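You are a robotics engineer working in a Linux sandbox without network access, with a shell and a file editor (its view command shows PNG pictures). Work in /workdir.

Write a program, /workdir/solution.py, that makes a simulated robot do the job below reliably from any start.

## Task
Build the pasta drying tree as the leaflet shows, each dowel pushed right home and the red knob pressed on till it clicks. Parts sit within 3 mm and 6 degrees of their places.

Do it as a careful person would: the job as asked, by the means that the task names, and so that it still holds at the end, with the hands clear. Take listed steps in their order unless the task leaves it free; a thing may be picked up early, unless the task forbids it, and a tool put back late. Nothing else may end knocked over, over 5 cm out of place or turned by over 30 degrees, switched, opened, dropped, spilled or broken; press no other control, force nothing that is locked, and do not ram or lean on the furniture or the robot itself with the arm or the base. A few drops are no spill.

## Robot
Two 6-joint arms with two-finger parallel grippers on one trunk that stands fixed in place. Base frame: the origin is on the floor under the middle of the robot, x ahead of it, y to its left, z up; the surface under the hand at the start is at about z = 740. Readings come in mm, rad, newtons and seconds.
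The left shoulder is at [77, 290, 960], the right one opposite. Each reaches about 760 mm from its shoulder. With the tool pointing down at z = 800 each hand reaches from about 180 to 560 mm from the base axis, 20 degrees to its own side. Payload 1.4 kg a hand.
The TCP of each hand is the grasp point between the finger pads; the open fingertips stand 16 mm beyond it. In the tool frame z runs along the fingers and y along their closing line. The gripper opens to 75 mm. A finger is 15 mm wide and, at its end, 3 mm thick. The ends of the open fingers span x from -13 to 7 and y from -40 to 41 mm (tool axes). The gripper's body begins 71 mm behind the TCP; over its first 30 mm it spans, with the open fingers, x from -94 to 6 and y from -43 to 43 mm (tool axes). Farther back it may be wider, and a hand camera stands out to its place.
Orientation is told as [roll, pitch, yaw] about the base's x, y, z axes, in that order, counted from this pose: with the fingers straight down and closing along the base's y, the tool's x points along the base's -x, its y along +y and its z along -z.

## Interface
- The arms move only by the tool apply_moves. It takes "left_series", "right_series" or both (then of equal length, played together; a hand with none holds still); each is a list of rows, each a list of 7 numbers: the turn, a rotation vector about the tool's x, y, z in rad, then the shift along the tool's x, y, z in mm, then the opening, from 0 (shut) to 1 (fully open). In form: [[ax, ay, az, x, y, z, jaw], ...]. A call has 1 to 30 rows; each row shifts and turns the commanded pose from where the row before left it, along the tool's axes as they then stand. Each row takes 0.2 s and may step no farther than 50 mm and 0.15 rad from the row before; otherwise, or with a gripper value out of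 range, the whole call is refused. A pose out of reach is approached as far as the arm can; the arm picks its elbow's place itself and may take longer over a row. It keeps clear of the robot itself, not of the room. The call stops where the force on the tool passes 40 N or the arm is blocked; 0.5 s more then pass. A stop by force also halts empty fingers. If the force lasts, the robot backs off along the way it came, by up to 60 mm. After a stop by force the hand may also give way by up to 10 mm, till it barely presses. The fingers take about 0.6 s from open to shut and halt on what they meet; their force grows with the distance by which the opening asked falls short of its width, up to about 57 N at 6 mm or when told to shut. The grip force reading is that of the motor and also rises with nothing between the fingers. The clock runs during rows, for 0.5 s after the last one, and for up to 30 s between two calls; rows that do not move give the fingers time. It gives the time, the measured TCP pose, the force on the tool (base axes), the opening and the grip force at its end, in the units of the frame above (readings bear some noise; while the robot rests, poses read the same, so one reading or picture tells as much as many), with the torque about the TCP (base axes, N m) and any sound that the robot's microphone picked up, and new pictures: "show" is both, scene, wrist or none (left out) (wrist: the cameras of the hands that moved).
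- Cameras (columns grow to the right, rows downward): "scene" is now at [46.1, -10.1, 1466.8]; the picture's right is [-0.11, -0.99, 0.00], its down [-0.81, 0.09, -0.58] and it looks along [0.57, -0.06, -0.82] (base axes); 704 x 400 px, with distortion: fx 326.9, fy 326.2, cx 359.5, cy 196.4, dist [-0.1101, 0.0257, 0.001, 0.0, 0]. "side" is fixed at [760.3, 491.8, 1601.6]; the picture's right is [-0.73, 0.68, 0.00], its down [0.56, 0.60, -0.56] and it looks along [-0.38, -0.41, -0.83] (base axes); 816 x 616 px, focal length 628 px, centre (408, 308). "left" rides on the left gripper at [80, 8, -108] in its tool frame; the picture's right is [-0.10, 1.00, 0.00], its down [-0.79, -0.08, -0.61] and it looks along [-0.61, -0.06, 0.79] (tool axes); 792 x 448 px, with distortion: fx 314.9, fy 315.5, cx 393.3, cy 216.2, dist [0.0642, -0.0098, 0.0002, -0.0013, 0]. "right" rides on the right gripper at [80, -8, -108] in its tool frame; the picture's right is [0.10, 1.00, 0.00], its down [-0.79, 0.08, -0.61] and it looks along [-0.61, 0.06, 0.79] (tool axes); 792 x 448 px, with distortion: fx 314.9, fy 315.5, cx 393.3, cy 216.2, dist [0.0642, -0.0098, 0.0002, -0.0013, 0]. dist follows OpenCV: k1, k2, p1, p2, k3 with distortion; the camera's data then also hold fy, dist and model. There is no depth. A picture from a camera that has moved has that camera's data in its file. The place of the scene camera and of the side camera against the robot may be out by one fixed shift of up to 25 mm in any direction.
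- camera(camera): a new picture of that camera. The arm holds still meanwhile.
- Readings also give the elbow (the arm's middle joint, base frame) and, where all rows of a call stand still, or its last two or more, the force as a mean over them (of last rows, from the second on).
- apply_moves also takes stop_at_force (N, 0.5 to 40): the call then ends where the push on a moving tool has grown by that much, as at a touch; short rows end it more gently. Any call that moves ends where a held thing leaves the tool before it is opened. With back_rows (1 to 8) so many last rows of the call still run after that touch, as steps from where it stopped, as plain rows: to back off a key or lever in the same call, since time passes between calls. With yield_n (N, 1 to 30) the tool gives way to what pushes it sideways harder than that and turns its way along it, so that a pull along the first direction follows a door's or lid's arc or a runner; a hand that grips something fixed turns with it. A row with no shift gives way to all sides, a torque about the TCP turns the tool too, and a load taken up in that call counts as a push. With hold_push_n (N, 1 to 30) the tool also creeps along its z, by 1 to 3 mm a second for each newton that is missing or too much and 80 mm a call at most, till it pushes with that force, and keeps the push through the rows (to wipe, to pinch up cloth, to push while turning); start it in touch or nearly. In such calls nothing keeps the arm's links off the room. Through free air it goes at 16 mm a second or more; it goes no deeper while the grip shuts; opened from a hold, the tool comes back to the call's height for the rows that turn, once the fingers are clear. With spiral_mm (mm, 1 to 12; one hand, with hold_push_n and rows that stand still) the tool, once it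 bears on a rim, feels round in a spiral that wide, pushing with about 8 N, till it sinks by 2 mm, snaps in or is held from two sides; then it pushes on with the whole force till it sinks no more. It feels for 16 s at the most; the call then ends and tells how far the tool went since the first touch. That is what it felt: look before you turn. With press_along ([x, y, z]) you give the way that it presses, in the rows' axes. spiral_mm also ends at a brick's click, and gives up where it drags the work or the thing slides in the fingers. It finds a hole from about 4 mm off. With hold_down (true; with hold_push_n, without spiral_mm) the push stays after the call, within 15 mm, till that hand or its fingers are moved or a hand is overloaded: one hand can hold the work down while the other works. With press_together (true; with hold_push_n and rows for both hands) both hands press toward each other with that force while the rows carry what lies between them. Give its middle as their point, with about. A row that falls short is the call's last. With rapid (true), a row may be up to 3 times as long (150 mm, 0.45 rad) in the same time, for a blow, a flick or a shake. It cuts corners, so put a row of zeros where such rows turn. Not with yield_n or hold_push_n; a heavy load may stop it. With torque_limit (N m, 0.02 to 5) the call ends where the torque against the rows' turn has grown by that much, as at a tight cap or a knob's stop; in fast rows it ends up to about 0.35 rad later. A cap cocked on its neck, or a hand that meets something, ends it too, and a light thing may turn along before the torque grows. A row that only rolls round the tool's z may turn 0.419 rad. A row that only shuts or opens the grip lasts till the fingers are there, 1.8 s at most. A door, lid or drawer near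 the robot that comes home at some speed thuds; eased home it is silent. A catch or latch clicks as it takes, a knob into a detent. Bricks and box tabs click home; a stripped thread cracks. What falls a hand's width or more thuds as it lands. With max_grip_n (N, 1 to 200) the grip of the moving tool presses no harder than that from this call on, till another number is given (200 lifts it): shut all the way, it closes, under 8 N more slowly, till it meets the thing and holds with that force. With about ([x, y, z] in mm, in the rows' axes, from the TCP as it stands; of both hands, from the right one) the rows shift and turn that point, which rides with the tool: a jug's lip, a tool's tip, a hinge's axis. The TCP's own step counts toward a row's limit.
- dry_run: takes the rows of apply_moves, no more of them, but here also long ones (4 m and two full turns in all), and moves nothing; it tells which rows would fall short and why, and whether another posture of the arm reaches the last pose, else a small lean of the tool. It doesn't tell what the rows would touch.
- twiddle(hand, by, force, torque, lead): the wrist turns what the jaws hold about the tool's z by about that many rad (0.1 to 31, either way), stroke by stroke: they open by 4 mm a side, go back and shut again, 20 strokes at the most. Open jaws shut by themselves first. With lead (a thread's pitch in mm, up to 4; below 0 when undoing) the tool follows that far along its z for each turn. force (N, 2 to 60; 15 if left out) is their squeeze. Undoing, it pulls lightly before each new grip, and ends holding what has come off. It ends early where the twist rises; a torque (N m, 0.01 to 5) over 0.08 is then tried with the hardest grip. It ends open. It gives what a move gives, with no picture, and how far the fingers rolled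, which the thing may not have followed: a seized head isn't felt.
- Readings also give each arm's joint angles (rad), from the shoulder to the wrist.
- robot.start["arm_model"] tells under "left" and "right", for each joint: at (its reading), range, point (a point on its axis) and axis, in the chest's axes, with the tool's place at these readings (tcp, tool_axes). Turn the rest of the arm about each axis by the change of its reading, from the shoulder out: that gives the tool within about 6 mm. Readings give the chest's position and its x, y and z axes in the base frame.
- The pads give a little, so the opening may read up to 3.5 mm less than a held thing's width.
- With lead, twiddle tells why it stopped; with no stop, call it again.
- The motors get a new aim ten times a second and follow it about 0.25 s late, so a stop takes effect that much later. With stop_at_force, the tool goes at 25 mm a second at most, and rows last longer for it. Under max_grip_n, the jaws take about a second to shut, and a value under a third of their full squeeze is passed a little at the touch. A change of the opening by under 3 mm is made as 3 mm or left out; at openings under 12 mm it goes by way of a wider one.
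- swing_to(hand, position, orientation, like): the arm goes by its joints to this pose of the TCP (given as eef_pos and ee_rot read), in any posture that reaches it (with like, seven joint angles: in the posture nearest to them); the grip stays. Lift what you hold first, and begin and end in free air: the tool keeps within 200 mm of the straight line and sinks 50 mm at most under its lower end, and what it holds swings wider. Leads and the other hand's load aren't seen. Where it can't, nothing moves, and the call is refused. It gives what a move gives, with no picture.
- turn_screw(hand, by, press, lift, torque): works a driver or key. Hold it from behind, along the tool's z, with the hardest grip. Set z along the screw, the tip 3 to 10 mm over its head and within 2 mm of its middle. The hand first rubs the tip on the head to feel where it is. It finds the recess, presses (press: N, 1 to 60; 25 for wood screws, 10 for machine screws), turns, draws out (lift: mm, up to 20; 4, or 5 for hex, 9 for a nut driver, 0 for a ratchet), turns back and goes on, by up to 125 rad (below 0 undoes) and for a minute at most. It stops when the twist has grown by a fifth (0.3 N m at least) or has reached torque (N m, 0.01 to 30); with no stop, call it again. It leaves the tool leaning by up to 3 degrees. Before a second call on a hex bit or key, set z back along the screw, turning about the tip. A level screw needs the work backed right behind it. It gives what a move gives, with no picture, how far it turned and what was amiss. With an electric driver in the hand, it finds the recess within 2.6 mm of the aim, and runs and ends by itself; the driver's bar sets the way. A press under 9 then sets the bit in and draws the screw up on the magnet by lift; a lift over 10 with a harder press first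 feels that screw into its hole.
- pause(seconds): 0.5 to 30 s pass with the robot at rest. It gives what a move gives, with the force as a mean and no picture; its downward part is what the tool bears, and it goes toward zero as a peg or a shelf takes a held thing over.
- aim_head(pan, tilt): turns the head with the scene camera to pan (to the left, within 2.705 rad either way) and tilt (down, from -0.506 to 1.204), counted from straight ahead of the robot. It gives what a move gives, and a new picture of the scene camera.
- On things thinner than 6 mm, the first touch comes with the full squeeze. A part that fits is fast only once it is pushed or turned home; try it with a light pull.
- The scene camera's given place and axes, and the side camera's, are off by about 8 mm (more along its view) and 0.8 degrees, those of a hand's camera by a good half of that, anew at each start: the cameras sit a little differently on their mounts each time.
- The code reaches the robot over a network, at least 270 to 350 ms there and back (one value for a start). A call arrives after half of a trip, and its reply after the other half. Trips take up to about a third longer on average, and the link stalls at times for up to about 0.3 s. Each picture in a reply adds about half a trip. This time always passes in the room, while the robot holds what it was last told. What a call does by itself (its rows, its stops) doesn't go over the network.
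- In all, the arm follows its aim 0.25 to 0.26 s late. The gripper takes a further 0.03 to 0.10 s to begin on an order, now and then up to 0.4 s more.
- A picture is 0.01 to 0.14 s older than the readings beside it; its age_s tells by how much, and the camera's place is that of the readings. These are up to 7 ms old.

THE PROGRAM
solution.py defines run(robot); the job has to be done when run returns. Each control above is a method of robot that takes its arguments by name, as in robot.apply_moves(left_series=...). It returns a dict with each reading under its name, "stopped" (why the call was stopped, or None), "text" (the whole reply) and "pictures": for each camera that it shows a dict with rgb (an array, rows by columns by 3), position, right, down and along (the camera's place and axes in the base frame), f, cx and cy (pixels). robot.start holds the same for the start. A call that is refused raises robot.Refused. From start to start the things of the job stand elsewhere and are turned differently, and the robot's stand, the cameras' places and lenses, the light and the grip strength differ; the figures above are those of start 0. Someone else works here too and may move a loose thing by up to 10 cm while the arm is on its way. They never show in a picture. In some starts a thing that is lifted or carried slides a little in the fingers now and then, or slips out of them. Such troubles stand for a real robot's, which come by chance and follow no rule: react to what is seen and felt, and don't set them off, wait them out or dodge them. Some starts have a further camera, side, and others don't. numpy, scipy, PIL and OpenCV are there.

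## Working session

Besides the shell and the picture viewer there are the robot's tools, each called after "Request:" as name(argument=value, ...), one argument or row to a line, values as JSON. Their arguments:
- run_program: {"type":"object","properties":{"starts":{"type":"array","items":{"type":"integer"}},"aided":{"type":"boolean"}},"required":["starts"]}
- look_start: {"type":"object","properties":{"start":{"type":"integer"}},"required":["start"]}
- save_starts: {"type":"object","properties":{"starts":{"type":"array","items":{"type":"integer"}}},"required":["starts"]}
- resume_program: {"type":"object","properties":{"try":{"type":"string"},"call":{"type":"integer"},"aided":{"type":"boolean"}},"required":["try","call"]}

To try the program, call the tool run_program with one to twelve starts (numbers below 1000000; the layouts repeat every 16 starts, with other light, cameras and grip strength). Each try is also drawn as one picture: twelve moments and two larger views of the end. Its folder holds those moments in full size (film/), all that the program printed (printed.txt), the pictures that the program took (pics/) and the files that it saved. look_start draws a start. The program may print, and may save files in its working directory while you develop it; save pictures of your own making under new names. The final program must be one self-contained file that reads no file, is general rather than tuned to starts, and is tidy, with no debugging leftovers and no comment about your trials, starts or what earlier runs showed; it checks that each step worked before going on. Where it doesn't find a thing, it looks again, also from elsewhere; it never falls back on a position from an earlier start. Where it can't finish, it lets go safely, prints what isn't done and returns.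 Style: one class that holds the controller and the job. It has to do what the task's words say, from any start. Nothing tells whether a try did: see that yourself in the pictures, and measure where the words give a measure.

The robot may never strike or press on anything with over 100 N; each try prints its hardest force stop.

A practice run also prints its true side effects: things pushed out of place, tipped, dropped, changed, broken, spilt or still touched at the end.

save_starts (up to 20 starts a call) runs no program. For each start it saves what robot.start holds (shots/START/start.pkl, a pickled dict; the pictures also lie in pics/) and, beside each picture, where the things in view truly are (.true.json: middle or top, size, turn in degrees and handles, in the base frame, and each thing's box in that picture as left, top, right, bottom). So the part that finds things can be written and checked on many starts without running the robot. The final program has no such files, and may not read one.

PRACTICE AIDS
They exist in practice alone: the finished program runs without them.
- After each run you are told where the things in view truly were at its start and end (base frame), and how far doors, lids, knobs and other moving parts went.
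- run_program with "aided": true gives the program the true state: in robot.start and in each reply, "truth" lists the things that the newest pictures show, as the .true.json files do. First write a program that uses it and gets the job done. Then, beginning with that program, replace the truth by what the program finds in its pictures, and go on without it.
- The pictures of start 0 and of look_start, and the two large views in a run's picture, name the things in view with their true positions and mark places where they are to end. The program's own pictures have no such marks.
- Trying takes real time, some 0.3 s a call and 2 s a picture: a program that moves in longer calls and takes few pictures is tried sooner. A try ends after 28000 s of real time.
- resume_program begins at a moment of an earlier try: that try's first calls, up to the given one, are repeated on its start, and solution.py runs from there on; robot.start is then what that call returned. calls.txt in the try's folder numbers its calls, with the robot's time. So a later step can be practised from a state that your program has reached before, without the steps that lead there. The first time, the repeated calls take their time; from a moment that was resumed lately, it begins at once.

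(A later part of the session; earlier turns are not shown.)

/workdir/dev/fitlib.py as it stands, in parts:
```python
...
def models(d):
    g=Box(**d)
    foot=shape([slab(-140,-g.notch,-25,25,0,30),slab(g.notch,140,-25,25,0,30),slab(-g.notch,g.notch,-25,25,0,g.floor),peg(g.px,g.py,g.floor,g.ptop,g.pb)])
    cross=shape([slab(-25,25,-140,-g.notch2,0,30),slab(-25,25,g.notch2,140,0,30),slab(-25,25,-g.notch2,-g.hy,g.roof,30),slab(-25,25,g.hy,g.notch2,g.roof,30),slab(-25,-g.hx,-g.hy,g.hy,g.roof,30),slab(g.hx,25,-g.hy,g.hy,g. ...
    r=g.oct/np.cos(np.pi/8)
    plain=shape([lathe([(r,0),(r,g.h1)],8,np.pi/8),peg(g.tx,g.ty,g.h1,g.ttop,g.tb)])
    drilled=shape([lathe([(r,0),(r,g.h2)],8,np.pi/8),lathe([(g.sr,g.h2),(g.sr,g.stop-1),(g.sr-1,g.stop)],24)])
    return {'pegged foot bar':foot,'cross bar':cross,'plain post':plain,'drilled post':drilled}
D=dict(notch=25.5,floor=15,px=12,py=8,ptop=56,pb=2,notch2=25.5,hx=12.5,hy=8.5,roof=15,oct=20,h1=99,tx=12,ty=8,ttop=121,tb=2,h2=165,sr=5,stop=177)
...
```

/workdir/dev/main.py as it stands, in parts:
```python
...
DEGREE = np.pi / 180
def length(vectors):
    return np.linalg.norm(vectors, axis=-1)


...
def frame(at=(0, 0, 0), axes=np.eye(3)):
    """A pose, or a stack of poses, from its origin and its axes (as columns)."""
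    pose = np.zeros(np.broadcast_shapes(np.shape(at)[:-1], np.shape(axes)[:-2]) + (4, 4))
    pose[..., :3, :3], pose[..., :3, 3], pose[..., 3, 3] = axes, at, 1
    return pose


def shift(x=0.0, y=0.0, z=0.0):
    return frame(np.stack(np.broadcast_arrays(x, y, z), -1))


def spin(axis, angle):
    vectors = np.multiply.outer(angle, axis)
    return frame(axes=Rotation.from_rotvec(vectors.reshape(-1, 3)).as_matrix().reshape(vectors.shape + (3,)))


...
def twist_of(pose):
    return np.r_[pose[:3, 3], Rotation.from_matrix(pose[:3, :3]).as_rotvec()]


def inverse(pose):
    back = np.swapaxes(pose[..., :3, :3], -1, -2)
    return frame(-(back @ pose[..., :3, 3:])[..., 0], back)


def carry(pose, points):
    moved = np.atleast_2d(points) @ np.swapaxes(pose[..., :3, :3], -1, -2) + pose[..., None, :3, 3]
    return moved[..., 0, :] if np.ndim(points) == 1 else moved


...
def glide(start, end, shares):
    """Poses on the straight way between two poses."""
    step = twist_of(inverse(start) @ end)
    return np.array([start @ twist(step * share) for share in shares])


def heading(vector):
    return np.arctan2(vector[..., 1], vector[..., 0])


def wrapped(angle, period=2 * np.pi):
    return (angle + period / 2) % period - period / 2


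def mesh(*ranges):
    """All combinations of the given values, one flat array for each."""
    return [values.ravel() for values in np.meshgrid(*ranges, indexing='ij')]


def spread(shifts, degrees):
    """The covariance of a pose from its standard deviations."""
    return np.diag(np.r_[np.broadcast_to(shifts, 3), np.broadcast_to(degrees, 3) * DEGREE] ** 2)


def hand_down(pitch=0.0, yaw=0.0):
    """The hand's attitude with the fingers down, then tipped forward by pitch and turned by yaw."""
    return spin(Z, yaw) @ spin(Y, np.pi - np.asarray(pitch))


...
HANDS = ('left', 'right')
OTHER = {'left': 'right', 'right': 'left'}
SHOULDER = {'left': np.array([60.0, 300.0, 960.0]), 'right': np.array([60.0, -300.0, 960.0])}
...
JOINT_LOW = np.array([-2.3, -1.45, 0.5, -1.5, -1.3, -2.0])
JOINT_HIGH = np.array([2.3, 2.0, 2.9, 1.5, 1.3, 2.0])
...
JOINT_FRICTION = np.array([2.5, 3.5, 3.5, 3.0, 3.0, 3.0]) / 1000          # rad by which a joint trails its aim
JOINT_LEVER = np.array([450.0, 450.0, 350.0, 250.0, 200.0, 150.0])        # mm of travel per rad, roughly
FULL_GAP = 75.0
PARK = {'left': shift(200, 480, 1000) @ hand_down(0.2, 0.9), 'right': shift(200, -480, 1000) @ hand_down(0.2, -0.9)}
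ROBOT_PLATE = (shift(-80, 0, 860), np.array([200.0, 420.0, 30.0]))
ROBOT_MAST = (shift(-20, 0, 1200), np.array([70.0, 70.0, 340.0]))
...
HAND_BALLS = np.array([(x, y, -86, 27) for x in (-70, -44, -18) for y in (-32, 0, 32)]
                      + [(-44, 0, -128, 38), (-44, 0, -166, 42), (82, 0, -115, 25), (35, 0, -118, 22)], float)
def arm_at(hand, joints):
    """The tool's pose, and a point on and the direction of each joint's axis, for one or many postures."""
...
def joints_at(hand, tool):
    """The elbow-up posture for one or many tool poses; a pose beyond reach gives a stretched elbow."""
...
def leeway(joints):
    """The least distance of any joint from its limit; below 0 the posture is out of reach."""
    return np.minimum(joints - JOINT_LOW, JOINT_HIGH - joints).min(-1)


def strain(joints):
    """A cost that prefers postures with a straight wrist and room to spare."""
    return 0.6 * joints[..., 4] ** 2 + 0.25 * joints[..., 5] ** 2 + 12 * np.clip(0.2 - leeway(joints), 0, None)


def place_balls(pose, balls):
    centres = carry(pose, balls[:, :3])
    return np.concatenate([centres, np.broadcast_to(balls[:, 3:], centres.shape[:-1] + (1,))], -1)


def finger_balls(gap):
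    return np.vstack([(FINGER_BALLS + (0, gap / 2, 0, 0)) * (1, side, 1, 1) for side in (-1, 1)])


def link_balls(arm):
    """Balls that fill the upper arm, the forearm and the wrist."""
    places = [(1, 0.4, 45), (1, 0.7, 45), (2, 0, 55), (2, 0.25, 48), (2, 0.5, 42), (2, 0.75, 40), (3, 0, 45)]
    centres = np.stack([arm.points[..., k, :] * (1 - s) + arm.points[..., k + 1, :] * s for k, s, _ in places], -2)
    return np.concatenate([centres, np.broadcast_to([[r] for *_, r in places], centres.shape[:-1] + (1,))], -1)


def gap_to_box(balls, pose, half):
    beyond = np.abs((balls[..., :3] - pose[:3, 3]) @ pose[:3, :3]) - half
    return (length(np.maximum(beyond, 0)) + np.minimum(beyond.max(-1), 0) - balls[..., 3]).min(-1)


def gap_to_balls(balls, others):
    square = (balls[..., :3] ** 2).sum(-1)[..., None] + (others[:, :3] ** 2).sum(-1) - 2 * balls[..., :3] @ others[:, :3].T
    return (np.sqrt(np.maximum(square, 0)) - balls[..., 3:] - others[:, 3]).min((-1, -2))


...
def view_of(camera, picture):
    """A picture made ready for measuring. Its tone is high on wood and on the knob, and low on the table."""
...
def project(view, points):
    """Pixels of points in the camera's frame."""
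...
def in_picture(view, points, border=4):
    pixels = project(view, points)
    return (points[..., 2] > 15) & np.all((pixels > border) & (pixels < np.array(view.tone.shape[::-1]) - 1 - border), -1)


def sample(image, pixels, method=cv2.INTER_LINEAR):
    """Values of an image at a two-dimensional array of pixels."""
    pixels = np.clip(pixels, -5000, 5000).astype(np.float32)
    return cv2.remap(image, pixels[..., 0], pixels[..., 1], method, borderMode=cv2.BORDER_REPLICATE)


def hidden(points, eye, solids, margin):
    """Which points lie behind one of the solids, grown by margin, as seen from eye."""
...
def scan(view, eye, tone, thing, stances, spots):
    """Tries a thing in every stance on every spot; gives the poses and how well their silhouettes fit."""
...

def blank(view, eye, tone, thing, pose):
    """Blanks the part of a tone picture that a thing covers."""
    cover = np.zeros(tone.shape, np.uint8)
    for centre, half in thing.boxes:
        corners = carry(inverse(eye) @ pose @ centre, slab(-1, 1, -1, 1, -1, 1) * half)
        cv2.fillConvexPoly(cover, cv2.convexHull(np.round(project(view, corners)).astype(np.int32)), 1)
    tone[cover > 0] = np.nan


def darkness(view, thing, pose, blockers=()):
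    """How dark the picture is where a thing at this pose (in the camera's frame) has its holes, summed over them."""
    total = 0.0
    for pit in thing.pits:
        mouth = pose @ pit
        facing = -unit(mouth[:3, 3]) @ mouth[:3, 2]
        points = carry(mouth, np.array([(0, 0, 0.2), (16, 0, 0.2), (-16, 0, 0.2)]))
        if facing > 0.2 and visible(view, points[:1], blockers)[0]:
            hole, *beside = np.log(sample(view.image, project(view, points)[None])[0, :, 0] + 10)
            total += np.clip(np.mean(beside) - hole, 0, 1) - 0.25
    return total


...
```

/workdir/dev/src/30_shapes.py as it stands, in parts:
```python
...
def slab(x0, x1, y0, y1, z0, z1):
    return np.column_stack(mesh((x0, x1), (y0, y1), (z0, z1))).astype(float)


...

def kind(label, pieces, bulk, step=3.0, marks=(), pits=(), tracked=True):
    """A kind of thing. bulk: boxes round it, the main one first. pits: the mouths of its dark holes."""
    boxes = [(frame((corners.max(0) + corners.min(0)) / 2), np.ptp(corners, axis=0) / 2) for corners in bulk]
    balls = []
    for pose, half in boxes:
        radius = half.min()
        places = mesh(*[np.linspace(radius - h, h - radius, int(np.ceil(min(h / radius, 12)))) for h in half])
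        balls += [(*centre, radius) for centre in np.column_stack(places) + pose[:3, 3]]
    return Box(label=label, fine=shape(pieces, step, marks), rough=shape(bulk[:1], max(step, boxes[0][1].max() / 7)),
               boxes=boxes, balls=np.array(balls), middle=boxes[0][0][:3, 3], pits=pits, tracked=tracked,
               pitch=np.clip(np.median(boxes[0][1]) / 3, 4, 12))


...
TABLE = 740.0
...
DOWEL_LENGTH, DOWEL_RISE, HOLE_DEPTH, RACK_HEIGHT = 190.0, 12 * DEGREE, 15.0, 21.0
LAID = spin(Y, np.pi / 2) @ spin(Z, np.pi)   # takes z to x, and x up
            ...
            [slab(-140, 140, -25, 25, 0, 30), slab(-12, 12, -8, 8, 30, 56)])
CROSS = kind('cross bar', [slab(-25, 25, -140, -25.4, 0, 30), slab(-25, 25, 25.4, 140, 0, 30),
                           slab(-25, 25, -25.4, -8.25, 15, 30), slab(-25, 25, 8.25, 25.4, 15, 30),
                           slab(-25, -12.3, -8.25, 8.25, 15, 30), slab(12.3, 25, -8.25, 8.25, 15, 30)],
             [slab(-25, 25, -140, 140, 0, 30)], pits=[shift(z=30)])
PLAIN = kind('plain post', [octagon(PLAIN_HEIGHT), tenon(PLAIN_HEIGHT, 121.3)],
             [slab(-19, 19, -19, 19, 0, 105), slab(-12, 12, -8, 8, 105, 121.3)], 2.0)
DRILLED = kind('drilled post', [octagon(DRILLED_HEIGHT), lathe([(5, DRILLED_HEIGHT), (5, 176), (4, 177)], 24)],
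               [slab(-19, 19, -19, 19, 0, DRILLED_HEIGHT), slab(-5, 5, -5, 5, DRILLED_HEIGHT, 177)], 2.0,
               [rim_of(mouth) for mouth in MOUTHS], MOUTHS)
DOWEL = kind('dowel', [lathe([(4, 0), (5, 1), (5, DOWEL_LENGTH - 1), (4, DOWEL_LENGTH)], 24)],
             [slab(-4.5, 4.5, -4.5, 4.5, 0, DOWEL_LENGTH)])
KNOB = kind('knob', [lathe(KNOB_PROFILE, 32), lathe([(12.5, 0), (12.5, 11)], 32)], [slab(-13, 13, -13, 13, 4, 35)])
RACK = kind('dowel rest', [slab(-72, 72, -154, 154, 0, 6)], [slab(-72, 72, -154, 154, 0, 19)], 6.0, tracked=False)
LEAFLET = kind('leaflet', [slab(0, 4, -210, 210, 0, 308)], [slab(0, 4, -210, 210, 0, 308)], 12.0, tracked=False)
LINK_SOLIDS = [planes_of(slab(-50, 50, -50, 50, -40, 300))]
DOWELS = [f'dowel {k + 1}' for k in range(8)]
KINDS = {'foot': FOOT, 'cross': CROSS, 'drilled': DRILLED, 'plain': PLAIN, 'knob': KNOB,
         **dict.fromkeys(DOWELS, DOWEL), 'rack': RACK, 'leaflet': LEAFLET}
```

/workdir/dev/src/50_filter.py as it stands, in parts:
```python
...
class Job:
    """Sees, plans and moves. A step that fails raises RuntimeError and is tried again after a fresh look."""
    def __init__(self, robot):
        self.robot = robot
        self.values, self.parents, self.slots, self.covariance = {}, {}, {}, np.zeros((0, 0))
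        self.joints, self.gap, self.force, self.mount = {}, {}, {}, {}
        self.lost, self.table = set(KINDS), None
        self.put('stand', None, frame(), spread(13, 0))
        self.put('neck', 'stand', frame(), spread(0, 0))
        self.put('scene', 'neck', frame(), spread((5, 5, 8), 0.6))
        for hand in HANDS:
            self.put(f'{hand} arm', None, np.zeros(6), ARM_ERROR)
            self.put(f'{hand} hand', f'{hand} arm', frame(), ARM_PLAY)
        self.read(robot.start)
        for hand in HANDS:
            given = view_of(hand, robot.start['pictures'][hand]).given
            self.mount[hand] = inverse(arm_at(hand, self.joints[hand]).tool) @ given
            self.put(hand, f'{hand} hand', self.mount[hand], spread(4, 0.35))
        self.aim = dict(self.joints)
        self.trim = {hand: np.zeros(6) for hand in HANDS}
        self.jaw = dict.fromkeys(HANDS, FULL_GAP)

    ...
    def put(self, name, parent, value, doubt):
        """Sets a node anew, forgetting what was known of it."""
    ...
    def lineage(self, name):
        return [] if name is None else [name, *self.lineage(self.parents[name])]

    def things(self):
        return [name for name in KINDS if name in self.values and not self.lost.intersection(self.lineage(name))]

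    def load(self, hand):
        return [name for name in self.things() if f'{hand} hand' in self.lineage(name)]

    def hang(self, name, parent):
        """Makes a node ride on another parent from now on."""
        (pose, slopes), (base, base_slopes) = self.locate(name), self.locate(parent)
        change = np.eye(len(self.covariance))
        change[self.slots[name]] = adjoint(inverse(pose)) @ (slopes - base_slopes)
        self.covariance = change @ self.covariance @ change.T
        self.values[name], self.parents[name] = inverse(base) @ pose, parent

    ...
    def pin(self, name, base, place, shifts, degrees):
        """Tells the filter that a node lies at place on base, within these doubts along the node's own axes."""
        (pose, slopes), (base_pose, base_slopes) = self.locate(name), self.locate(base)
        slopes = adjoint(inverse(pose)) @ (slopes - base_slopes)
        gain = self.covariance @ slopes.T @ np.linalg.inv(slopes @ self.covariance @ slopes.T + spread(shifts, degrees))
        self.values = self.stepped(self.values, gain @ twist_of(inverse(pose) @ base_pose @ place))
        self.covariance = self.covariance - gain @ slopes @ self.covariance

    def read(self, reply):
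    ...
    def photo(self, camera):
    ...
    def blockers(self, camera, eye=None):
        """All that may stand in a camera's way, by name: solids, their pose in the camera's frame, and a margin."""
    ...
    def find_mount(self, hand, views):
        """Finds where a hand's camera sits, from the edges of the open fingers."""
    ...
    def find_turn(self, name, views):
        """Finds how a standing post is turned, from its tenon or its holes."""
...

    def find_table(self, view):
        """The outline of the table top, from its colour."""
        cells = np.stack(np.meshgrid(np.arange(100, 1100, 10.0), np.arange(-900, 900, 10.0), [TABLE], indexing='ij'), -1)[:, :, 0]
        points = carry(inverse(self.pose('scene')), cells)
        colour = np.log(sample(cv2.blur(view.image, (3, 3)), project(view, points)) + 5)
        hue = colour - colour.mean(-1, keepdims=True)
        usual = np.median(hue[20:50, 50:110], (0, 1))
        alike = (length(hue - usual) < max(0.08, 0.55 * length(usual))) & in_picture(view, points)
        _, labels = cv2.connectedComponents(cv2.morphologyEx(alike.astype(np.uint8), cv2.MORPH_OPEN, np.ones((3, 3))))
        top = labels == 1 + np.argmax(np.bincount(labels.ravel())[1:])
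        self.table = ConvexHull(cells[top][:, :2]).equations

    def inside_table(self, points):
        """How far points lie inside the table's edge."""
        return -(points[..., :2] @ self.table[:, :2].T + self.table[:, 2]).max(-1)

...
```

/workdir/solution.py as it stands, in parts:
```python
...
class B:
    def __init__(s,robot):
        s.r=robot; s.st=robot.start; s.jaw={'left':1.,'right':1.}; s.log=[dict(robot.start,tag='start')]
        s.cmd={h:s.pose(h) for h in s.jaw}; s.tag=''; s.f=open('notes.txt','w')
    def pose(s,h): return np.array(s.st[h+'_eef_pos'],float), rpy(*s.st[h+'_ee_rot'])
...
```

View /tmp/m.png

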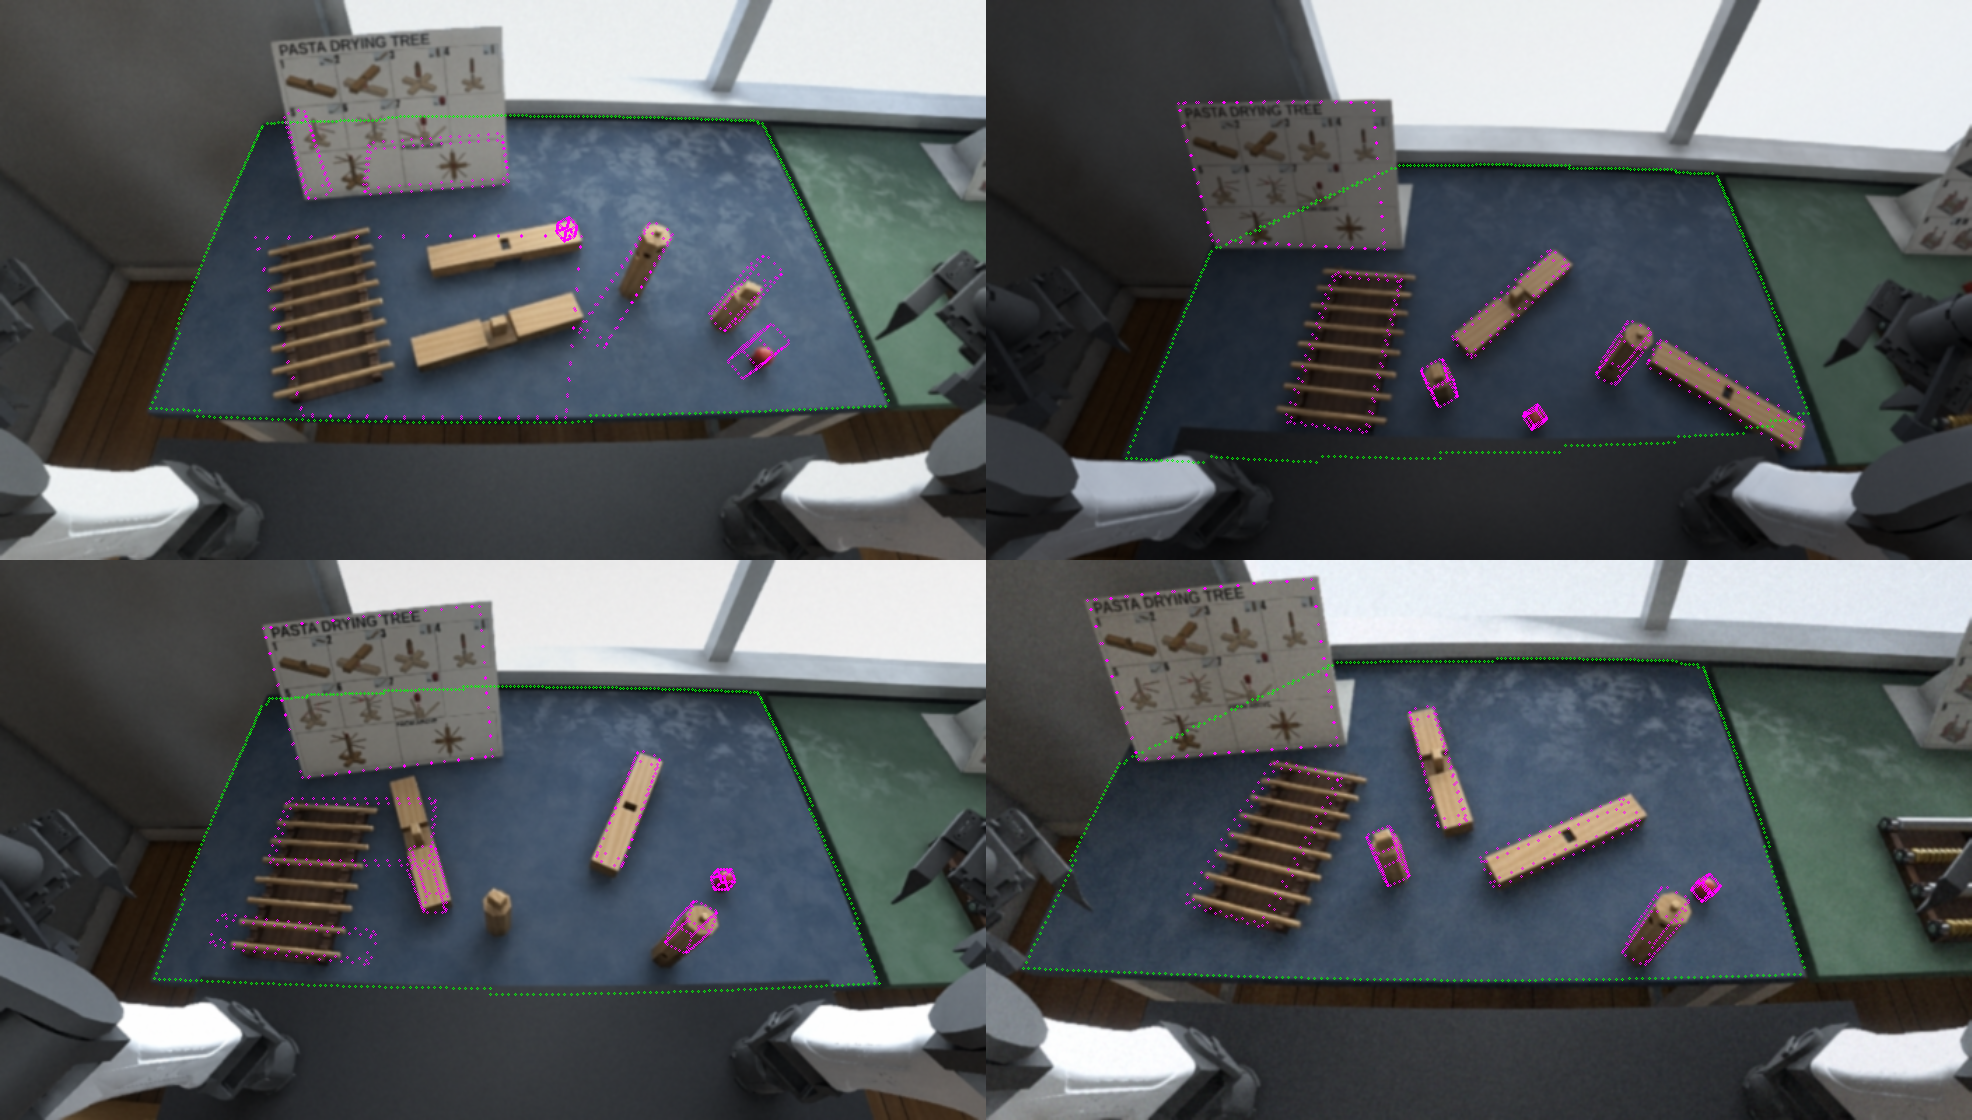

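```bash
cd /workdir/dev/src; python3 - <<'E'
s=open('50_filter.py').read()
s=s[:s.index("    def find_table(self, view):")]
s=s.replace("self.lost, self.table = set(KINDS), None","self.lost, self.unchecked, self.table = set(KINDS), set(), None")
open('50_filter.py','w').write(s)
s=open('40_pictures.py').read()
s=s.replace("""def blank(view""","""def largest_blob(mask, size):
    opened = cv2.morphologyEx(mask.astype(np.uint8), cv2.MORPH_OPEN, np.ones((size, size)))
    labels = cv2.connectedComponents(opened)[1]
    return labels == 1 + np.argmax(np.bincount(labels.ravel(), minlength=2)[1:])


def blank(view""")
s=s.replace("total += np.clip(np.mean(beside) - hole, 0, 1) - 0.25","total += np.clip(np.mean(beside) - hole, 0, 1.5) - 0.25")
open('40_pictures.py','w').write(s)
s=open('30_shapes.py').read()
s=s.replace("RACK = kind('dowel rest', [slab(-72, 72, -154, 154, 0, 6)], [slab(-72, 72, -154, 154, 0, 19)], 6.0, tracked=False)","RACK = kind('dowel rest', [slab(-72, 72, -154, 154, 0, 6)], [slab(-72, 72, -154, 154, 0, 7), slab(-72, -60, -154, 154, 7, 23),\n                                                           slab(60, 72, -154, 154, 7, 23)], 20.0, tracked=False)")
s=s.replace("[slab(0, 4, -210, 210, 0, 308)], [slab(0, 4, -210, 210, 0, 308)], 12.0","[slab(0, 4, -220, 220, 0, 310)], [slab(0, 40, -230, 230, 0, 315)], 20.0")
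s=s.replace("def kind(label, pieces, bulk, step=3.0, marks=(), pits=(), tracked=True):","def kind(label, pieces, bulk, step=3.0, marks=(), pits=(), tracked=True):")
open('30_shapes.py','w').write(s)
E
cat > 55_survey.py <<'E'
    # ------------------------------------------------------------------------------------------ finding things

    def find_table(self, view):
        """Finds the table top by its colour, and the leaflet as the large grey patch that stands on it."""
        x, y = np.meshgrid(np.arange(100, 1100, 10.0), np.arange(-900, 900, 10.0), indexing='ij')
        cells = np.stack([x, y, np.full(x.shape, TABLE)], -1)
        points = carry(inverse(self.pose('scene')), cells)
        colour = np.log(sample(cv2.blur(view.image, (3, 3)), project(view, points)) + 5)
        hue = colour - colour.mean(-1, keepdims=True)
        usual = np.median(hue[(x > 300) & (x < 600) & (y > -400) & (y < 200)], 0)
        alike = length(hue - usual) < max(0.08, 0.55 * length(usual))
        self.table = ConvexHull(cells[largest_blob(alike & in_picture(view, points), 3)][:, :2]).equations
        patch = cells[largest_blob(~alike & (hue[..., 0] - hue[..., 2] < 0.35) & (self.inside_table(cells) > 0) & (x > 400), 3)]
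        if len(patch) > 60:
            angles = np.arange(-45, 46, 2) * DEGREE
            depths = patch[:, :2] @ np.array([np.cos(angles), np.sin(angles)])
            fronts = depths < np.percentile(depths, 2, axis=0) + 15
            best = np.argmax(fronts.sum(0))
            foot = frame(patch[fronts[:, best]].mean(0)) @ spin(Z, angles[best])
            self.put('leaflet', 'stand', inverse(self.pose('stand')) @ foot @ shift(x=-10) @ spin(Y, 28 * DEGREE), spread(0, 0))
            self.lost.discard('leaflet')

    def inside_table(self, points):
        """How far points lie inside the table's edge."""
        return -(points[..., :2] @ self.table[:, :2].T + self.table[:, 2]).max(-1)

    def search(self, view, tone, thing, stances):
        """Tries a thing all over the table in each of the stances: gives poses and scores, the best first."""
        eye = self.pose(view.camera)
        x, y = np.meshgrid(np.arange(100, 1000, thing.pitch), np.arange(-850, 850, thing.pitch))
        cells = np.stack([x, y, np.full(x.shape, TABLE)], -1)
        found = [(np.zeros((0, 4, 4)), np.zeros(0))]
        for stance, turns in stances:
            middle = carry(stance, thing.middle)
            points = carry(inverse(eye), cells + middle[2] * Z)
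            pixels = project(view, points)
            red, green, blue = np.moveaxis(np.log(sample(cv2.blur(view.image, (3, 3)), pixels) + 5), -1, 0)
            likely = red - green > 0.55 if thing is KNOB else red - blue > 0.2
            spots = cells[likely & np.isfinite(sample(tone, pixels)) & in_picture(view, points) & (self.inside_table(cells) > -15)]
            if len(spots):
                found.append(scan(view, eye, tone, thing, spin(Z, turns * DEGREE) @ shift(*-middle[:2]) @ stance, spots))
        poses, scores = (np.concatenate(part) for part in zip(*found))
        order = np.argsort(-scores)
        return poses[order], scores[order]

    def spot(self, name, pose, view):
        """Enters a thing at a pose that was measured in a picture, so that it shares that camera's error."""
        upright = np.abs(pose[2, :3]) > 0.7
        turn = np.where(upright, 12 if KINDS[name] in (PLAIN, DRILLED) else 0 if KINDS[name] is KNOB else 3, 0)
        self.put(name, view.camera, inverse(self.pose(view.camera)) @ pose, spread(6, turn))
        self.hang(name, None)
        self.pin(name, None, self.pose(name), np.where(upright, 0.2, 1e3), np.where(upright, 1e3, 0.1))
        self.lost.discard(name)
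        self.unchecked.add(name)

    def pick_out(self, view):
        """Looks in one picture for all the parts that are lost."""
        eye, tone, found = self.pose(view.camera), view.tone.copy(), {}
        for name in self.things():
            if KINDS[name].tracked:
                blank(view, eye, tone, KINDS[name], self.pose(name))
        for name in ('foot', 'cross', 'drilled', 'plain', 'knob'):
            if name in self.lost:
                poses, scores = self.search(view, tone, KINDS[name], STANCES[name])
                if len(scores) and scores[0] > 0.5:
                    found[name] = poses[0]
                    blank(view, eye, tone, KINDS[name], poses[0])
        if 'foot' in found and 'cross' in found:
            bars = (found['foot'] @ spin(Z, np.pi / 2), found['cross'])
            nearby = shift(*mesh((-4, 0, 4), (-8, -4, 0, 4, 8)))
            holes = [max(darkness(view, CROSS, pose) for pose in inverse(eye) @ bar @ nearby) for bar in bars]
            if holes[0] > holes[1]:
                found['cross'], found['foot'] = bars[0], bars[1] @ spin(Z, np.pi / 2)
        missing = [name for name in DOWELS if name in self.lost]
        if missing:
            poses, scores = self.search(view, tone, DOWEL, STANCES['dowel'])
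            poses = poses[scores > 0.45]
            while missing and len(poses):
                found[missing.pop(0)] = poses[0]
                apart = np.abs(carry(inverse(poses[0]), carry(poses, DOWEL.middle)) - DOWEL.middle)
                poses = poses[(apart[:, 1] > 25) | (apart[:, 2] > 150)]
        for name, pose in found.items():
            self.spot(name, pose, view)
        self.doubt(self.see([view]), found)
        if 'rack' in self.lost and not self.lost.intersection(DOWELS):
            middles = np.array([carry(self.pose(name), DOWEL.middle) for name in DOWELS])
            self.put('rack', 'stand', inverse(self.pose('stand')) @ shift(*middles.mean(0)[:2], TABLE)
                     @ spin(Z, heading(self.pose(DOWELS[0])[:3, 2])), spread(0, 0))
            self.lost.discard('rack')

    def doubt(self, seen, names):
        """Gives up those of the named things that were not where they should have shown."""
        self.lost.update(name for name in names if not seen.get(name, True))

E
cat > 60_motion.py <<'E'
    # ------------------------------------------------------------------------------------------ room to move

    def posture(self, hand, poses):
        """The joint readings at which the hand truly has these poses."""
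        return joints_at(hand, poses @ inverse(self.values[f'{hand} hand'])) - self.values[f'{hand} arm']

    def layout(self, *but):
        """The poses of all things but the named ones and what rides on them."""
        return {name: self.pose(name) for name in self.things() if not set(but).intersection(self.lineage(name))}

    def cargo(self, name):
        """The balls that fill a thing and all that rides on it, in the frame of that thing or hand."""
        back = inverse(self.pose(name))
        return np.vstack([np.zeros((0, 4))] + [place_balls(back @ self.pose(other), KINDS[other].balls)
                                               for other in self.things() if name in self.lineage(other)])

    def body(self, hand, joints, gap, cargo):
        """The balls that fill an arm in these postures: those of the fingers and their load, and all the others."""
        arm = arm_at(hand, joints + self.values[f'{hand} arm'])
        tool = arm.tool @ self.values[f'{hand} hand']
        return (place_balls(tool, np.vstack([finger_balls(gap), cargo])),
                np.concatenate([place_balls(tool, HAND_BALLS), link_balls(arm)], -2))

    def balls(self, hand):
        return np.vstack(self.body(hand, self.joints[hand], self.gap[hand], self.cargo(f'{hand} hand')))

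    def room(self, hand, joints, gap, layout, cargo=np.zeros((0, 4)), touch=(), other=None):
        """How far an arm keeps from everything in each posture. The fingers may touch the things named in touch."""
        ends, rest = self.body(hand, joints, gap, cargo)
        whole = np.concatenate([ends, rest], -2)
        gaps = [(whole[..., 2] - whole[..., 3]).min(-1) - TABLE, gap_to_box(whole, *ROBOT_PLATE), gap_to_box(whole, *ROBOT_MAST)]
        for name, pose in layout.items():
            gaps += [gap_to_box(rest if name in touch else whole, pose @ centre, half) for centre, half in KINDS[name].boxes]
        if other is not None:
            gaps.append(gap_to_balls(whole, other) - 10)
        return np.where(leeway(joints) < 0, -50, np.min(gaps, 0))

    def route(self, hand, goal, margin=22.0):
        """Postures that lead from the present one to goal, clear of everything."""
        start = np.clip(self.joints[hand], JOINT_LOW + 1e-3, JOINT_HIGH - 1e-3)
        setting = dict(gap=max(self.gap[hand], self.jaw[hand]), layout=self.layout(f'{hand} hand'),
                       cargo=self.cargo(f'{hand} hand'), other=self.balls(OTHER[hand]))
        ends = np.array([start, goal])
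        end_room = self.room(hand, ends, **setting)

        def travel(a, b):
            return length((a - b) * JOINT_LEVER)

        def clear(a, b):
            way = np.linspace(a, b, int(travel(a, b) / 12) + 2)
            needed = np.minimum(margin, (end_room - 1 + 0.08 * travel(way[:, None], ends)).min(1))
            return np.all(self.room(hand, way, **setting) >= needed)

        if clear(start, goal):
            return [goal]
        random = np.random.default_rng(1)
        vias = start + random.uniform(-0.1, 1.1, (900, 1)) * (goal - start) + random.normal(0, 0.35, (900, 6)) * random.uniform(0.3, 1.5, (900, 1))
        vias = vias[self.room(hand, vias, **setting) > margin + 5]
        vias = vias[np.argsort(travel(vias, start) + travel(vias, goal))[:150]]
        out, back = [], []
        for via in vias:
            leaves, arrives = clear(start, via), clear(via, goal)
            if leaves and arrives:
                return [via, goal]
            out += [via] * bool(leaves)
            back += [via] * bool(arrives)
        pairs = sorted(((a, b) for a in out for b in back), key=lambda p: travel(start, p[0]) + travel(*p) + travel(p[1], goal))
        for a, b in pairs[:200]:
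            if clear(a, b):
                return [a, b, goal]
        if margin > 10:
            return self.route(hand, goal, margin / 2)
        raise RuntimeError(f'the {hand} arm finds no free way')

    # ------------------------------------------------------------------------------------------ moving

    def send(self, ways, **options):
        """Leads the hands' aims through these postures, a row each, and lets them come to rest. Gives the reply."""
        count, rows = max(map(len, ways.values())) + 1, {}
        for hand, way in ways.items():
            way = np.vstack([self.aim[hand], way, np.repeat(way[-1:], count - len(way), 0)])
            tools = arm_at(hand, way).tool
            steps = [twist_of(step).tolist() for step in inverse(tools[:-1]) @ tools[1:]]
            rows[hand], self.aim[hand] = [[*step[3:], *step[:3], self.jaw[hand] / FULL_GAP] for step in steps], way[-1]
        for first in range(0, count, 30):
            reply = self.robot.apply_moves(**{f'{hand}_series': part[first:first + 30] for hand, part in rows.items()}, **options)
            self.read(reply)
            if reply['stopped']:
                for hand in ways:
                    self.aim[hand] = self.joints[hand] + self.trim[hand]
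                raise RuntimeError(f'a move was stopped: {reply["stopped"]}')
        return reply

    def paced(self, hand, way, stride):
        """Picks rows from a dense way: easing in and out, and stride mm long at the most."""
        way = np.vstack([self.aim[hand], way])
        tools = arm_at(hand, way).tool
        steps = inverse(tools[:-1]) @ tools[1:]
        turns = Rotation.from_matrix(steps[:, :3, :3]).magnitude()
        along = np.r_[0, np.cumsum(np.maximum(length(steps[:, :3, 3]), 300 * turns) + 1e-6)]
        shares = np.linspace(0, 1, int(1.5 * along[-1] / stride) + 2)[1:]
        return np.column_stack([np.interp(along[-1] * shares ** 2 * (3 - 2 * shares), along, column) for column in way.T])

    def aims(self, hand, way):
        """The aims under which the soft, rubbing joints follow a way of postures."""
        lead = np.clip((way - np.vstack([self.joints[hand], way[:-1]])) * len(way) / 1e-3, -1, 1)
        return way + self.trim[hand] + JOINT_FRICTION * lead

    def travel(self, hand, goal):
        """Goes to a posture, round whatever is in the way."""
        corners, rows = [self.joints[hand], *self.route(hand, goal)], []
        for start, end in zip(corners, corners[1:]):
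            self.send({hand: self.paced(hand, self.aims(hand, np.linspace(start, end, 30)[1:]), 38)})

    def slide(self, hand, pose, stride=15.0):
        """Goes straight to a pose."""
        way = self.posture(hand, glide(self.pose(f'{hand} hand'), pose, np.linspace(0, 1, 13)[1:]))
        if leeway(way).min() < -0.04:
            raise RuntimeError(f'the {hand} arm does not reach')
        self.send({hand: self.paced(hand, self.aims(hand, way), stride)})

    def nudge(self, hand, pose, tolerance=0.7):
        """Goes straight to a pose in free air, and trims the aim until the readings agree."""
        goal = self.posture(hand, pose)
        self.slide(hand, pose)
        for _ in range(3):
            miss = twist_of(inverse(arm_at(hand, goal).tool) @ arm_at(hand, self.joints[hand]).tool)
            if length(miss * (1, 1, 1, 120, 120, 120)) < tolerance:
                break
            self.trim[hand] = self.trim[hand] + 0.7 * np.clip(goal - self.joints[hand], -0.03, 0.03)
            self.send({hand: self.aims(hand, goal[None])})

    def set_jaws(self, hand, gap):
        self.jaw[hand] = gap
        self.send({hand: self.aim[hand][None]})

    def park(self, hand):
        goal = joints_at(hand, PARK[hand])
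        if length(goal - self.joints[hand]) > 0.1:
            self.travel(hand, goal)

    def watch(self, hand, point, distance, pitch, across=None):
        """Brings a hand's camera to where it has a free view of a point, if so wanted at right angles to a line."""
        bearing = heading(point - SHOULDER[hand])
        yaws, pitches, ranges = mesh(np.arange(-75, 76, 15) * DEGREE, np.arange(0, 76, 12.5) * DEGREE, distance * np.array([1, 1.2, 1.5, 1.9]))
        sight = self.values[hand][:3, 3] + np.outer(ranges, (-np.sin(0.35), 0, np.cos(0.35)))
        poses = frame(point) @ hand_down(pitches, bearing + yaws) @ frame(-sight)
        joints = self.posture(hand, poses)
        room = self.room(hand, joints, self.gap[hand], self.layout(f'{hand} hand'), other=self.balls(OTHER[hand]))
        costs = strain(joints) + 2 * (pitches - pitch) ** 2 + 2 * (ranges / distance - 1) + np.clip(35 - room, 0, None) / 15
        if across is not None:
            costs += 2 * np.cos(bearing + yaws - across) ** 2
        for k in [k for k in np.argsort(costs) if room[k] > 15]:
            eye = poses[k] @ self.values[hand]
            before = carry(inverse(eye), point) * (1 - 32 / ranges[k])
            if not any(hidden(carry(inverse(pose), before[None]), inverse(pose)[:3, 3], solids, 8)[0]
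                       for name, (solids, pose, _) in self.blockers(hand, eye).items() if name != f'{hand} hand'):
                self.travel(hand, joints[k])
                return True
        return False

E
cat > 70_steps.py <<'E'
    # ------------------------------------------------------------------------------------------ getting ready

    def get_ready(self):
        """Parks the hands, measures where their cameras sit, and finds the table."""
        for hand in HANDS:
            views = [view_of(hand, self.robot.start['pictures'][hand])]
            self.travel(hand, joints_at(hand, shift(z=20) @ glide(self.pose(f'{hand} hand'), PARK[hand], [0.5])[0]))
            views.append(self.photo(hand))
            self.park(hand)
            self.find_mount(hand, views + [self.photo(hand)])
        self.find_table(self.overview(0.0))

    def overview(self, pan):
        view = view_of('scene', self.robot.aim_head(pan=pan, tilt=1.0)['pictures']['scene'])
        self.values['neck'] = view.given
        return view

    def survey(self):
        """Parks the free hands, and looks over the table till every part is found."""
        for hand in HANDS:
            if not self.load(hand):
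                self.park(hand)
        for pan in (0.0, -0.35, 0.35):
            view = self.overview(pan)
            self.doubt(self.see([view]), [name for name in self.things() if self.parents[name] is None])
            self.pick_out(view)
            if not any(KINDS[name].tracked for name in self.lost):
                break

    def inspect(self, name, hands=None):
        """Takes a close look at a thing with a hand's camera."""
        middle = carry(self.pose(name), KINDS[name].middle)
        for hand in hands or sorted(HANDS, key=lambda hand: length(middle - SHOULDER[hand])):
            if self.load(hand):
                continue
            if length(self.pose(f'{OTHER[hand]} hand')[:3, 3] - middle) < 350 and not self.load(OTHER[hand]):
                self.park(OTHER[hand])
            if self.watch(hand, middle + (0, 0, 0.5 * KINDS[name].middle[2]), 240, 0.45):
                view = self.photo(hand)
                seen = self.see([view])
                if KINDS[name] in (PLAIN, DRILLED) and seen.get(name):
                    self.find_turn(name, [view])
                    seen = self.see([view], [name])
                if seen.get(name):
                    self.unchecked.discard(name)
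                    return
        self.lost.add(name)
        raise RuntimeError(f'the {KINDS[name].label} is not where it was')

E
cat >> 30_shapes.py <<'E'
E
python3 - <<'E'
s=open('30_shapes.py').read()
s=s.rstrip('\n')+"""
# The ways in which a part may rest on the table, each with the turns (degrees) at which it is looked for.
STANCES = {'foot': [(frame(), np.arange(0, 180, 4))], 'cross': [(frame(), np.arange(0, 180, 4))],
           'drilled': [(frame(), np.arange(0, 90, 30))], 'plain': [(frame(), np.arange(0, 90, 30))],
           'knob': [(frame(), np.arange(0, 90, 30))], 'dowel': [(shift(z=RACK_HEIGHT) @ LAID, np.arange(0, 180, 3))]}


"""
open('30_shapes.py','w').write(s)
E
cat > 90_run.py <<'E'

def run(robot):
    Job(robot).run()
E
cd ..; cat > debug.py <<'E'

import pickle, time, traceback
np.set_printoptions(precision=2, suppress=True, linewidth=200)
TRUE = {'pegged foot bar': 'foot', 'cross bar': 'cross', 'plain post': 'plain', 'drilled post': 'drilled', 'top knob': 'knob'}


class Spy:
    def __init__(s, robot, job):
        s.robot, s.job, s.start, s.calls, s.Refused, s.pics = robot, job, robot.start, 0, robot.Refused, []
        s.truth, s.clock = robot.start.get('truth'), 0

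    def __getattr__(s, name):
        def call(**k):
            r = getattr(s.robot, name)(**k)
            s.calls += 1
            s.clock = r.get('clock', s.clock)
            if r.get('truth'):
                s.truth = r['truth']
            for cam, p in r.get('pictures', {}).items():
                s.pics.append((s.calls, cam))
                if KEEP:
                    pickle.dump(dict(picture=p, truth=r.get('truth'), state=s.job.state()), open(f'pic_{s.job.base + s.calls:04d}_{cam}.pkl', 'wb'))
            if r.get('stopped') or any(w in r.get('text', '').lower() for w in ('sound', 'click', 'thud', 'heard', 'short')):
                s.job.note('TEXT', [l for l in r['text'].split('\n') if not l.startswith(('left_', 'right_', 'chest', 'head', 'clock'))])
            return r
        return call


class Debug(Job):
    def __init__(s, robot):
        s.file, s.base = open('notes.txt', 'w'), 0
        super().__init__(Spy(robot, s))

    def state(s):
        return {k: v for k, v in s.__dict__.items() if k not in ('robot', 'file')}

    def checkpoint(s, tag):
        state = s.state(); state['base'] = s.base + s.robot.calls
        pickle.dump(state, open(f'state_{state["base"]:04d}.pkl', 'wb'))
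        s.note('CHECKPOINT', tag)

    def restore(s, path):
        s.__dict__.update(pickle.load(open(path, 'rb')))

    def note(s, *a):
        print(f'[{s.base + s.robot.calls} {s.robot.clock:.0f}s]', *a, file=s.file, flush=True)

    def fit(s, sights):
        super().fit(sights)
        s.last = [Box(camera=x.view.camera, name=x.name, share=x.share, n=len(x.picks)) for x in sights]
        for view in {id(x.view): x.view for x in sights}.values():
            im = cv2.resize(np.clip(view.image, 0, 255).astype(np.uint8), None, fx=2, fy=2, interpolation=cv2.INTER_CUBIC)
            for x in sights:
                if x.view is view and len(x.picks):
                    for p, hit in zip(x.line.pixels, x.hits):
                        cv2.circle(im, tuple(int(v) for v in np.round(((p + 0.5) * 2 - 0.5) * 16)), 12, (0, 255, 0) if hit else (255, 0, 255), -1, cv2.LINE_AA, 4)
            if view.camera != 'scene':
                im = im[::-1, ::-1]
            n = s.base + s.robot.calls
            k = s.__dict__.setdefault('fits', {}); k[n, view.camera] = k.get((n, view.camera), 0) + 1
            cv2.imwrite(f'fit_{n:04d}_{view.camera}{k[n, view.camera]}.jpg', im[..., ::-1], [1, 85])

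    def see(s, views, names=None):
        t = time.time(); s.last = []
        seen = super().see(views, names)
        s.note('see', ' '.join(f'{x.camera[0]}:{x.name.replace("dowel ", "d")}={x.share:.2f}/{x.n}' for x in s.last if x.n > 8),
               'MISSED' * (not all(seen.values())), *[n for n in seen if not seen[n]], f'{time.time() - t:.1f}s')
        return seen

    def errors(s):
        out = []
        for t in s.robot.truth or []:
            name = TRUE.get(t['name'])
            if name in s.things():
                P = s.pose(name); c = carry(P, np.array([0, 0, t['size'][2] / 2]))
                out.append(f"{name} {c - t['centre']} {wrapped(np.degrees(heading(P[:3, 0])) - t['yaw'], 360 if name == 'drilled' else 180):.1f} tilt{t['tilt']}")
        s.note('errors', ' | '.join(out))


exec(open('/workdir/dev/script.py').read())
E
cat > script.py <<'E'
KEEP = True
def run(robot):
    j = Debug(robot)
    try:
        j.get_ready(); j.survey(); j.errors(); j.note('lost', j.lost)
        for name in ('foot', 'cross', 'drilled', 'plain', 'knob'):
            j.inspect(name); j.errors()
        j.note([np.degrees(j.values[f'{h} arm']) for h in HANDS], twist_of(j.values['stand']))
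        j.checkpoint('inspected')
    except Exception:
        j.note(traceback.format_exc()); print(traceback.format_exc())
E
cat > build.sh <<'E'
#!/bin/bash
# build.sh [debug]
cd /workdir/dev
cat src/[1-8]*.py > main.py
if [ "$1" = debug ]; then (cat main.py; grep -v '^exec(open' debug.py; cat script.py) > ../solution.py; else cat main.py src/9*.py > ../solution.py; fi
E
./build.sh debug; cat > t3.py <<'E'
import time
from main import *
import pickle
np.set_printoptions(precision=2,suppress=True,linewidth=200)
ims=[]
for s in (0,2,7,10):
    L=pickle.load(open(f'/workdir/runs/006_start{s}/log.pkl','rb'))
    j=Job(Box(start=L[0]))
    e=[e for e in L[1:] if 'scene' in e['pictures']][0]; j.read(e)
    v=view_of('scene',e['pictures']['scene']); j.values['neck']=v.given
    t=time.time(); j.find_table(v); j.pick_out(v); print(s,j.lost,time.time()-t)
    im=cv2.resize(v.image,None,fx=1.4,fy=1.4).astype(np.uint8)
    for name in j.things():
        P=j.pose(name)
        if not name.startswith('dowel'): print('  ',name,P[:3,3],np.degrees(heading(P[:3,0])).round())
        for p in project(v,carry(inverse(j.pose('scene'))@P,KINDS[name].rough.points)): cv2.circle(im,tuple((p*1.4).astype(int).tolist()),1,(255,0,255))
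    print([(t['name'],t['centre'][:2],t['yaw']) for t in L[0]['truth'] if t['name']!='dowel']); ims.append(im)
cv2.imwrite('/tmp/m.png',np.vstack([np.hstack(ims[:2]),np.hstack(ims[2:])])[...,::-1])
E
python3 t3.py
```

```text
0 set() 7.119012832641602
   foot [376.68  -3.8  740.01] 108.0
   cross [551.85 -15.74 740.01] 13.0
   drilled [ 469.31 -250.53  740.  ] 56.0
   plain [ 397.18 -406.24  739.99] 18.0
   knob [ 321.35 -450.76  740.  ] -0.0
   rack [429.53 301.78 740.  ] 107.0
   leaflet [715.28 181.27 739.42] 7.0
[('pegged foot bar', [366.0, -9.0], 108.0), ('cross bar', [535.0, -22.0], -167.0), ('plain post', [387.0, -403.0], 62.0), ('drilled post', [453.0, -247.0], -32.0), ('top knob', [312.0, -445.0], -168.0), ('dowel rest', [413.0, 287.0], -74.0)]
2 set() 6.502273797988892
   foot [432.19 -54.05 740.01] 134.0
   cross [ 237.83 -423.62  739.99] 144.0
   drilled [ 290.96 -225.82  740.  ] 40.0
   plain [253.26  80.61 740.  ] 18.0
   knob [204.27 -80.17 740.  ] 30.0
   rack [350.66 258.92 740.  ] 85.0
   leaflet [575.11 389.88 738.74] -1.0
[('pegged foot bar', [437.0, -69.0], -46.0), ('cross bar', [250.0, -438.0], 145.0), ('plain post', [260.0, 64.0], 20.0), ('drilled post', [299.0, -237.0], 173.0), ('top knob', [213.0, -96.0], 90.0), ('dowel rest', [350.0, 236.0], -94.0)]
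7 set() 6.967236042022705
   foot [482.51 167.83 740.  ] -161.0
   cross [ 560.08 -247.79  740.  ] -117.0
   drilled [ 260.26 -266.39  740.01] 40.0
   plain [315.76  16.33 740.  ] 9.0
   knob [ 385.11 -390.62  739.99] 0.0
   rack [407.65 363.56 740.  ] 86.0
   leaflet [676.17 239.22 738.86] 7.0
[('pegged foot bar', [445.0, 172.0], -161.0), ('cross bar', [511.0, -222.0], -117.0), ('plain post', [289.0, 24.0], -126.0), ('drilled post', [236.0, -247.0], -137.0), ('top knob', [360.0, -371.0], 38.0), ('dowel rest', [372.0, 362.0], -94.0)]
10 set() 6.431329727172852
   foot [646.11  88.52 739.99] 17.0
   cross [ 484.68 -140.4   740.  ] 27.0
   drilled [ 290.55 -236.62  740.  ] 52.0
   plain [424.58 148.8  740.  ] 28.0
   knob [ 388.34 -354.86  740.  ] 30.0
   rack [491.59 348.34 740.  ] 77.0
   leaflet [697.74 490.02 739.65] 5.0
[('pegged foot bar', [610.0, 108.0], -162.0), ('cross bar', [456.0, -114.0], -153.0), ('plain post', [400.0, 165.0], -64.0), ('drilled post', [269.0, -208.0], -80.0), ('top knob', [364.0, -323.0], -161.0), ('dowel rest', [461.0, 359.0], -103.0)]
```

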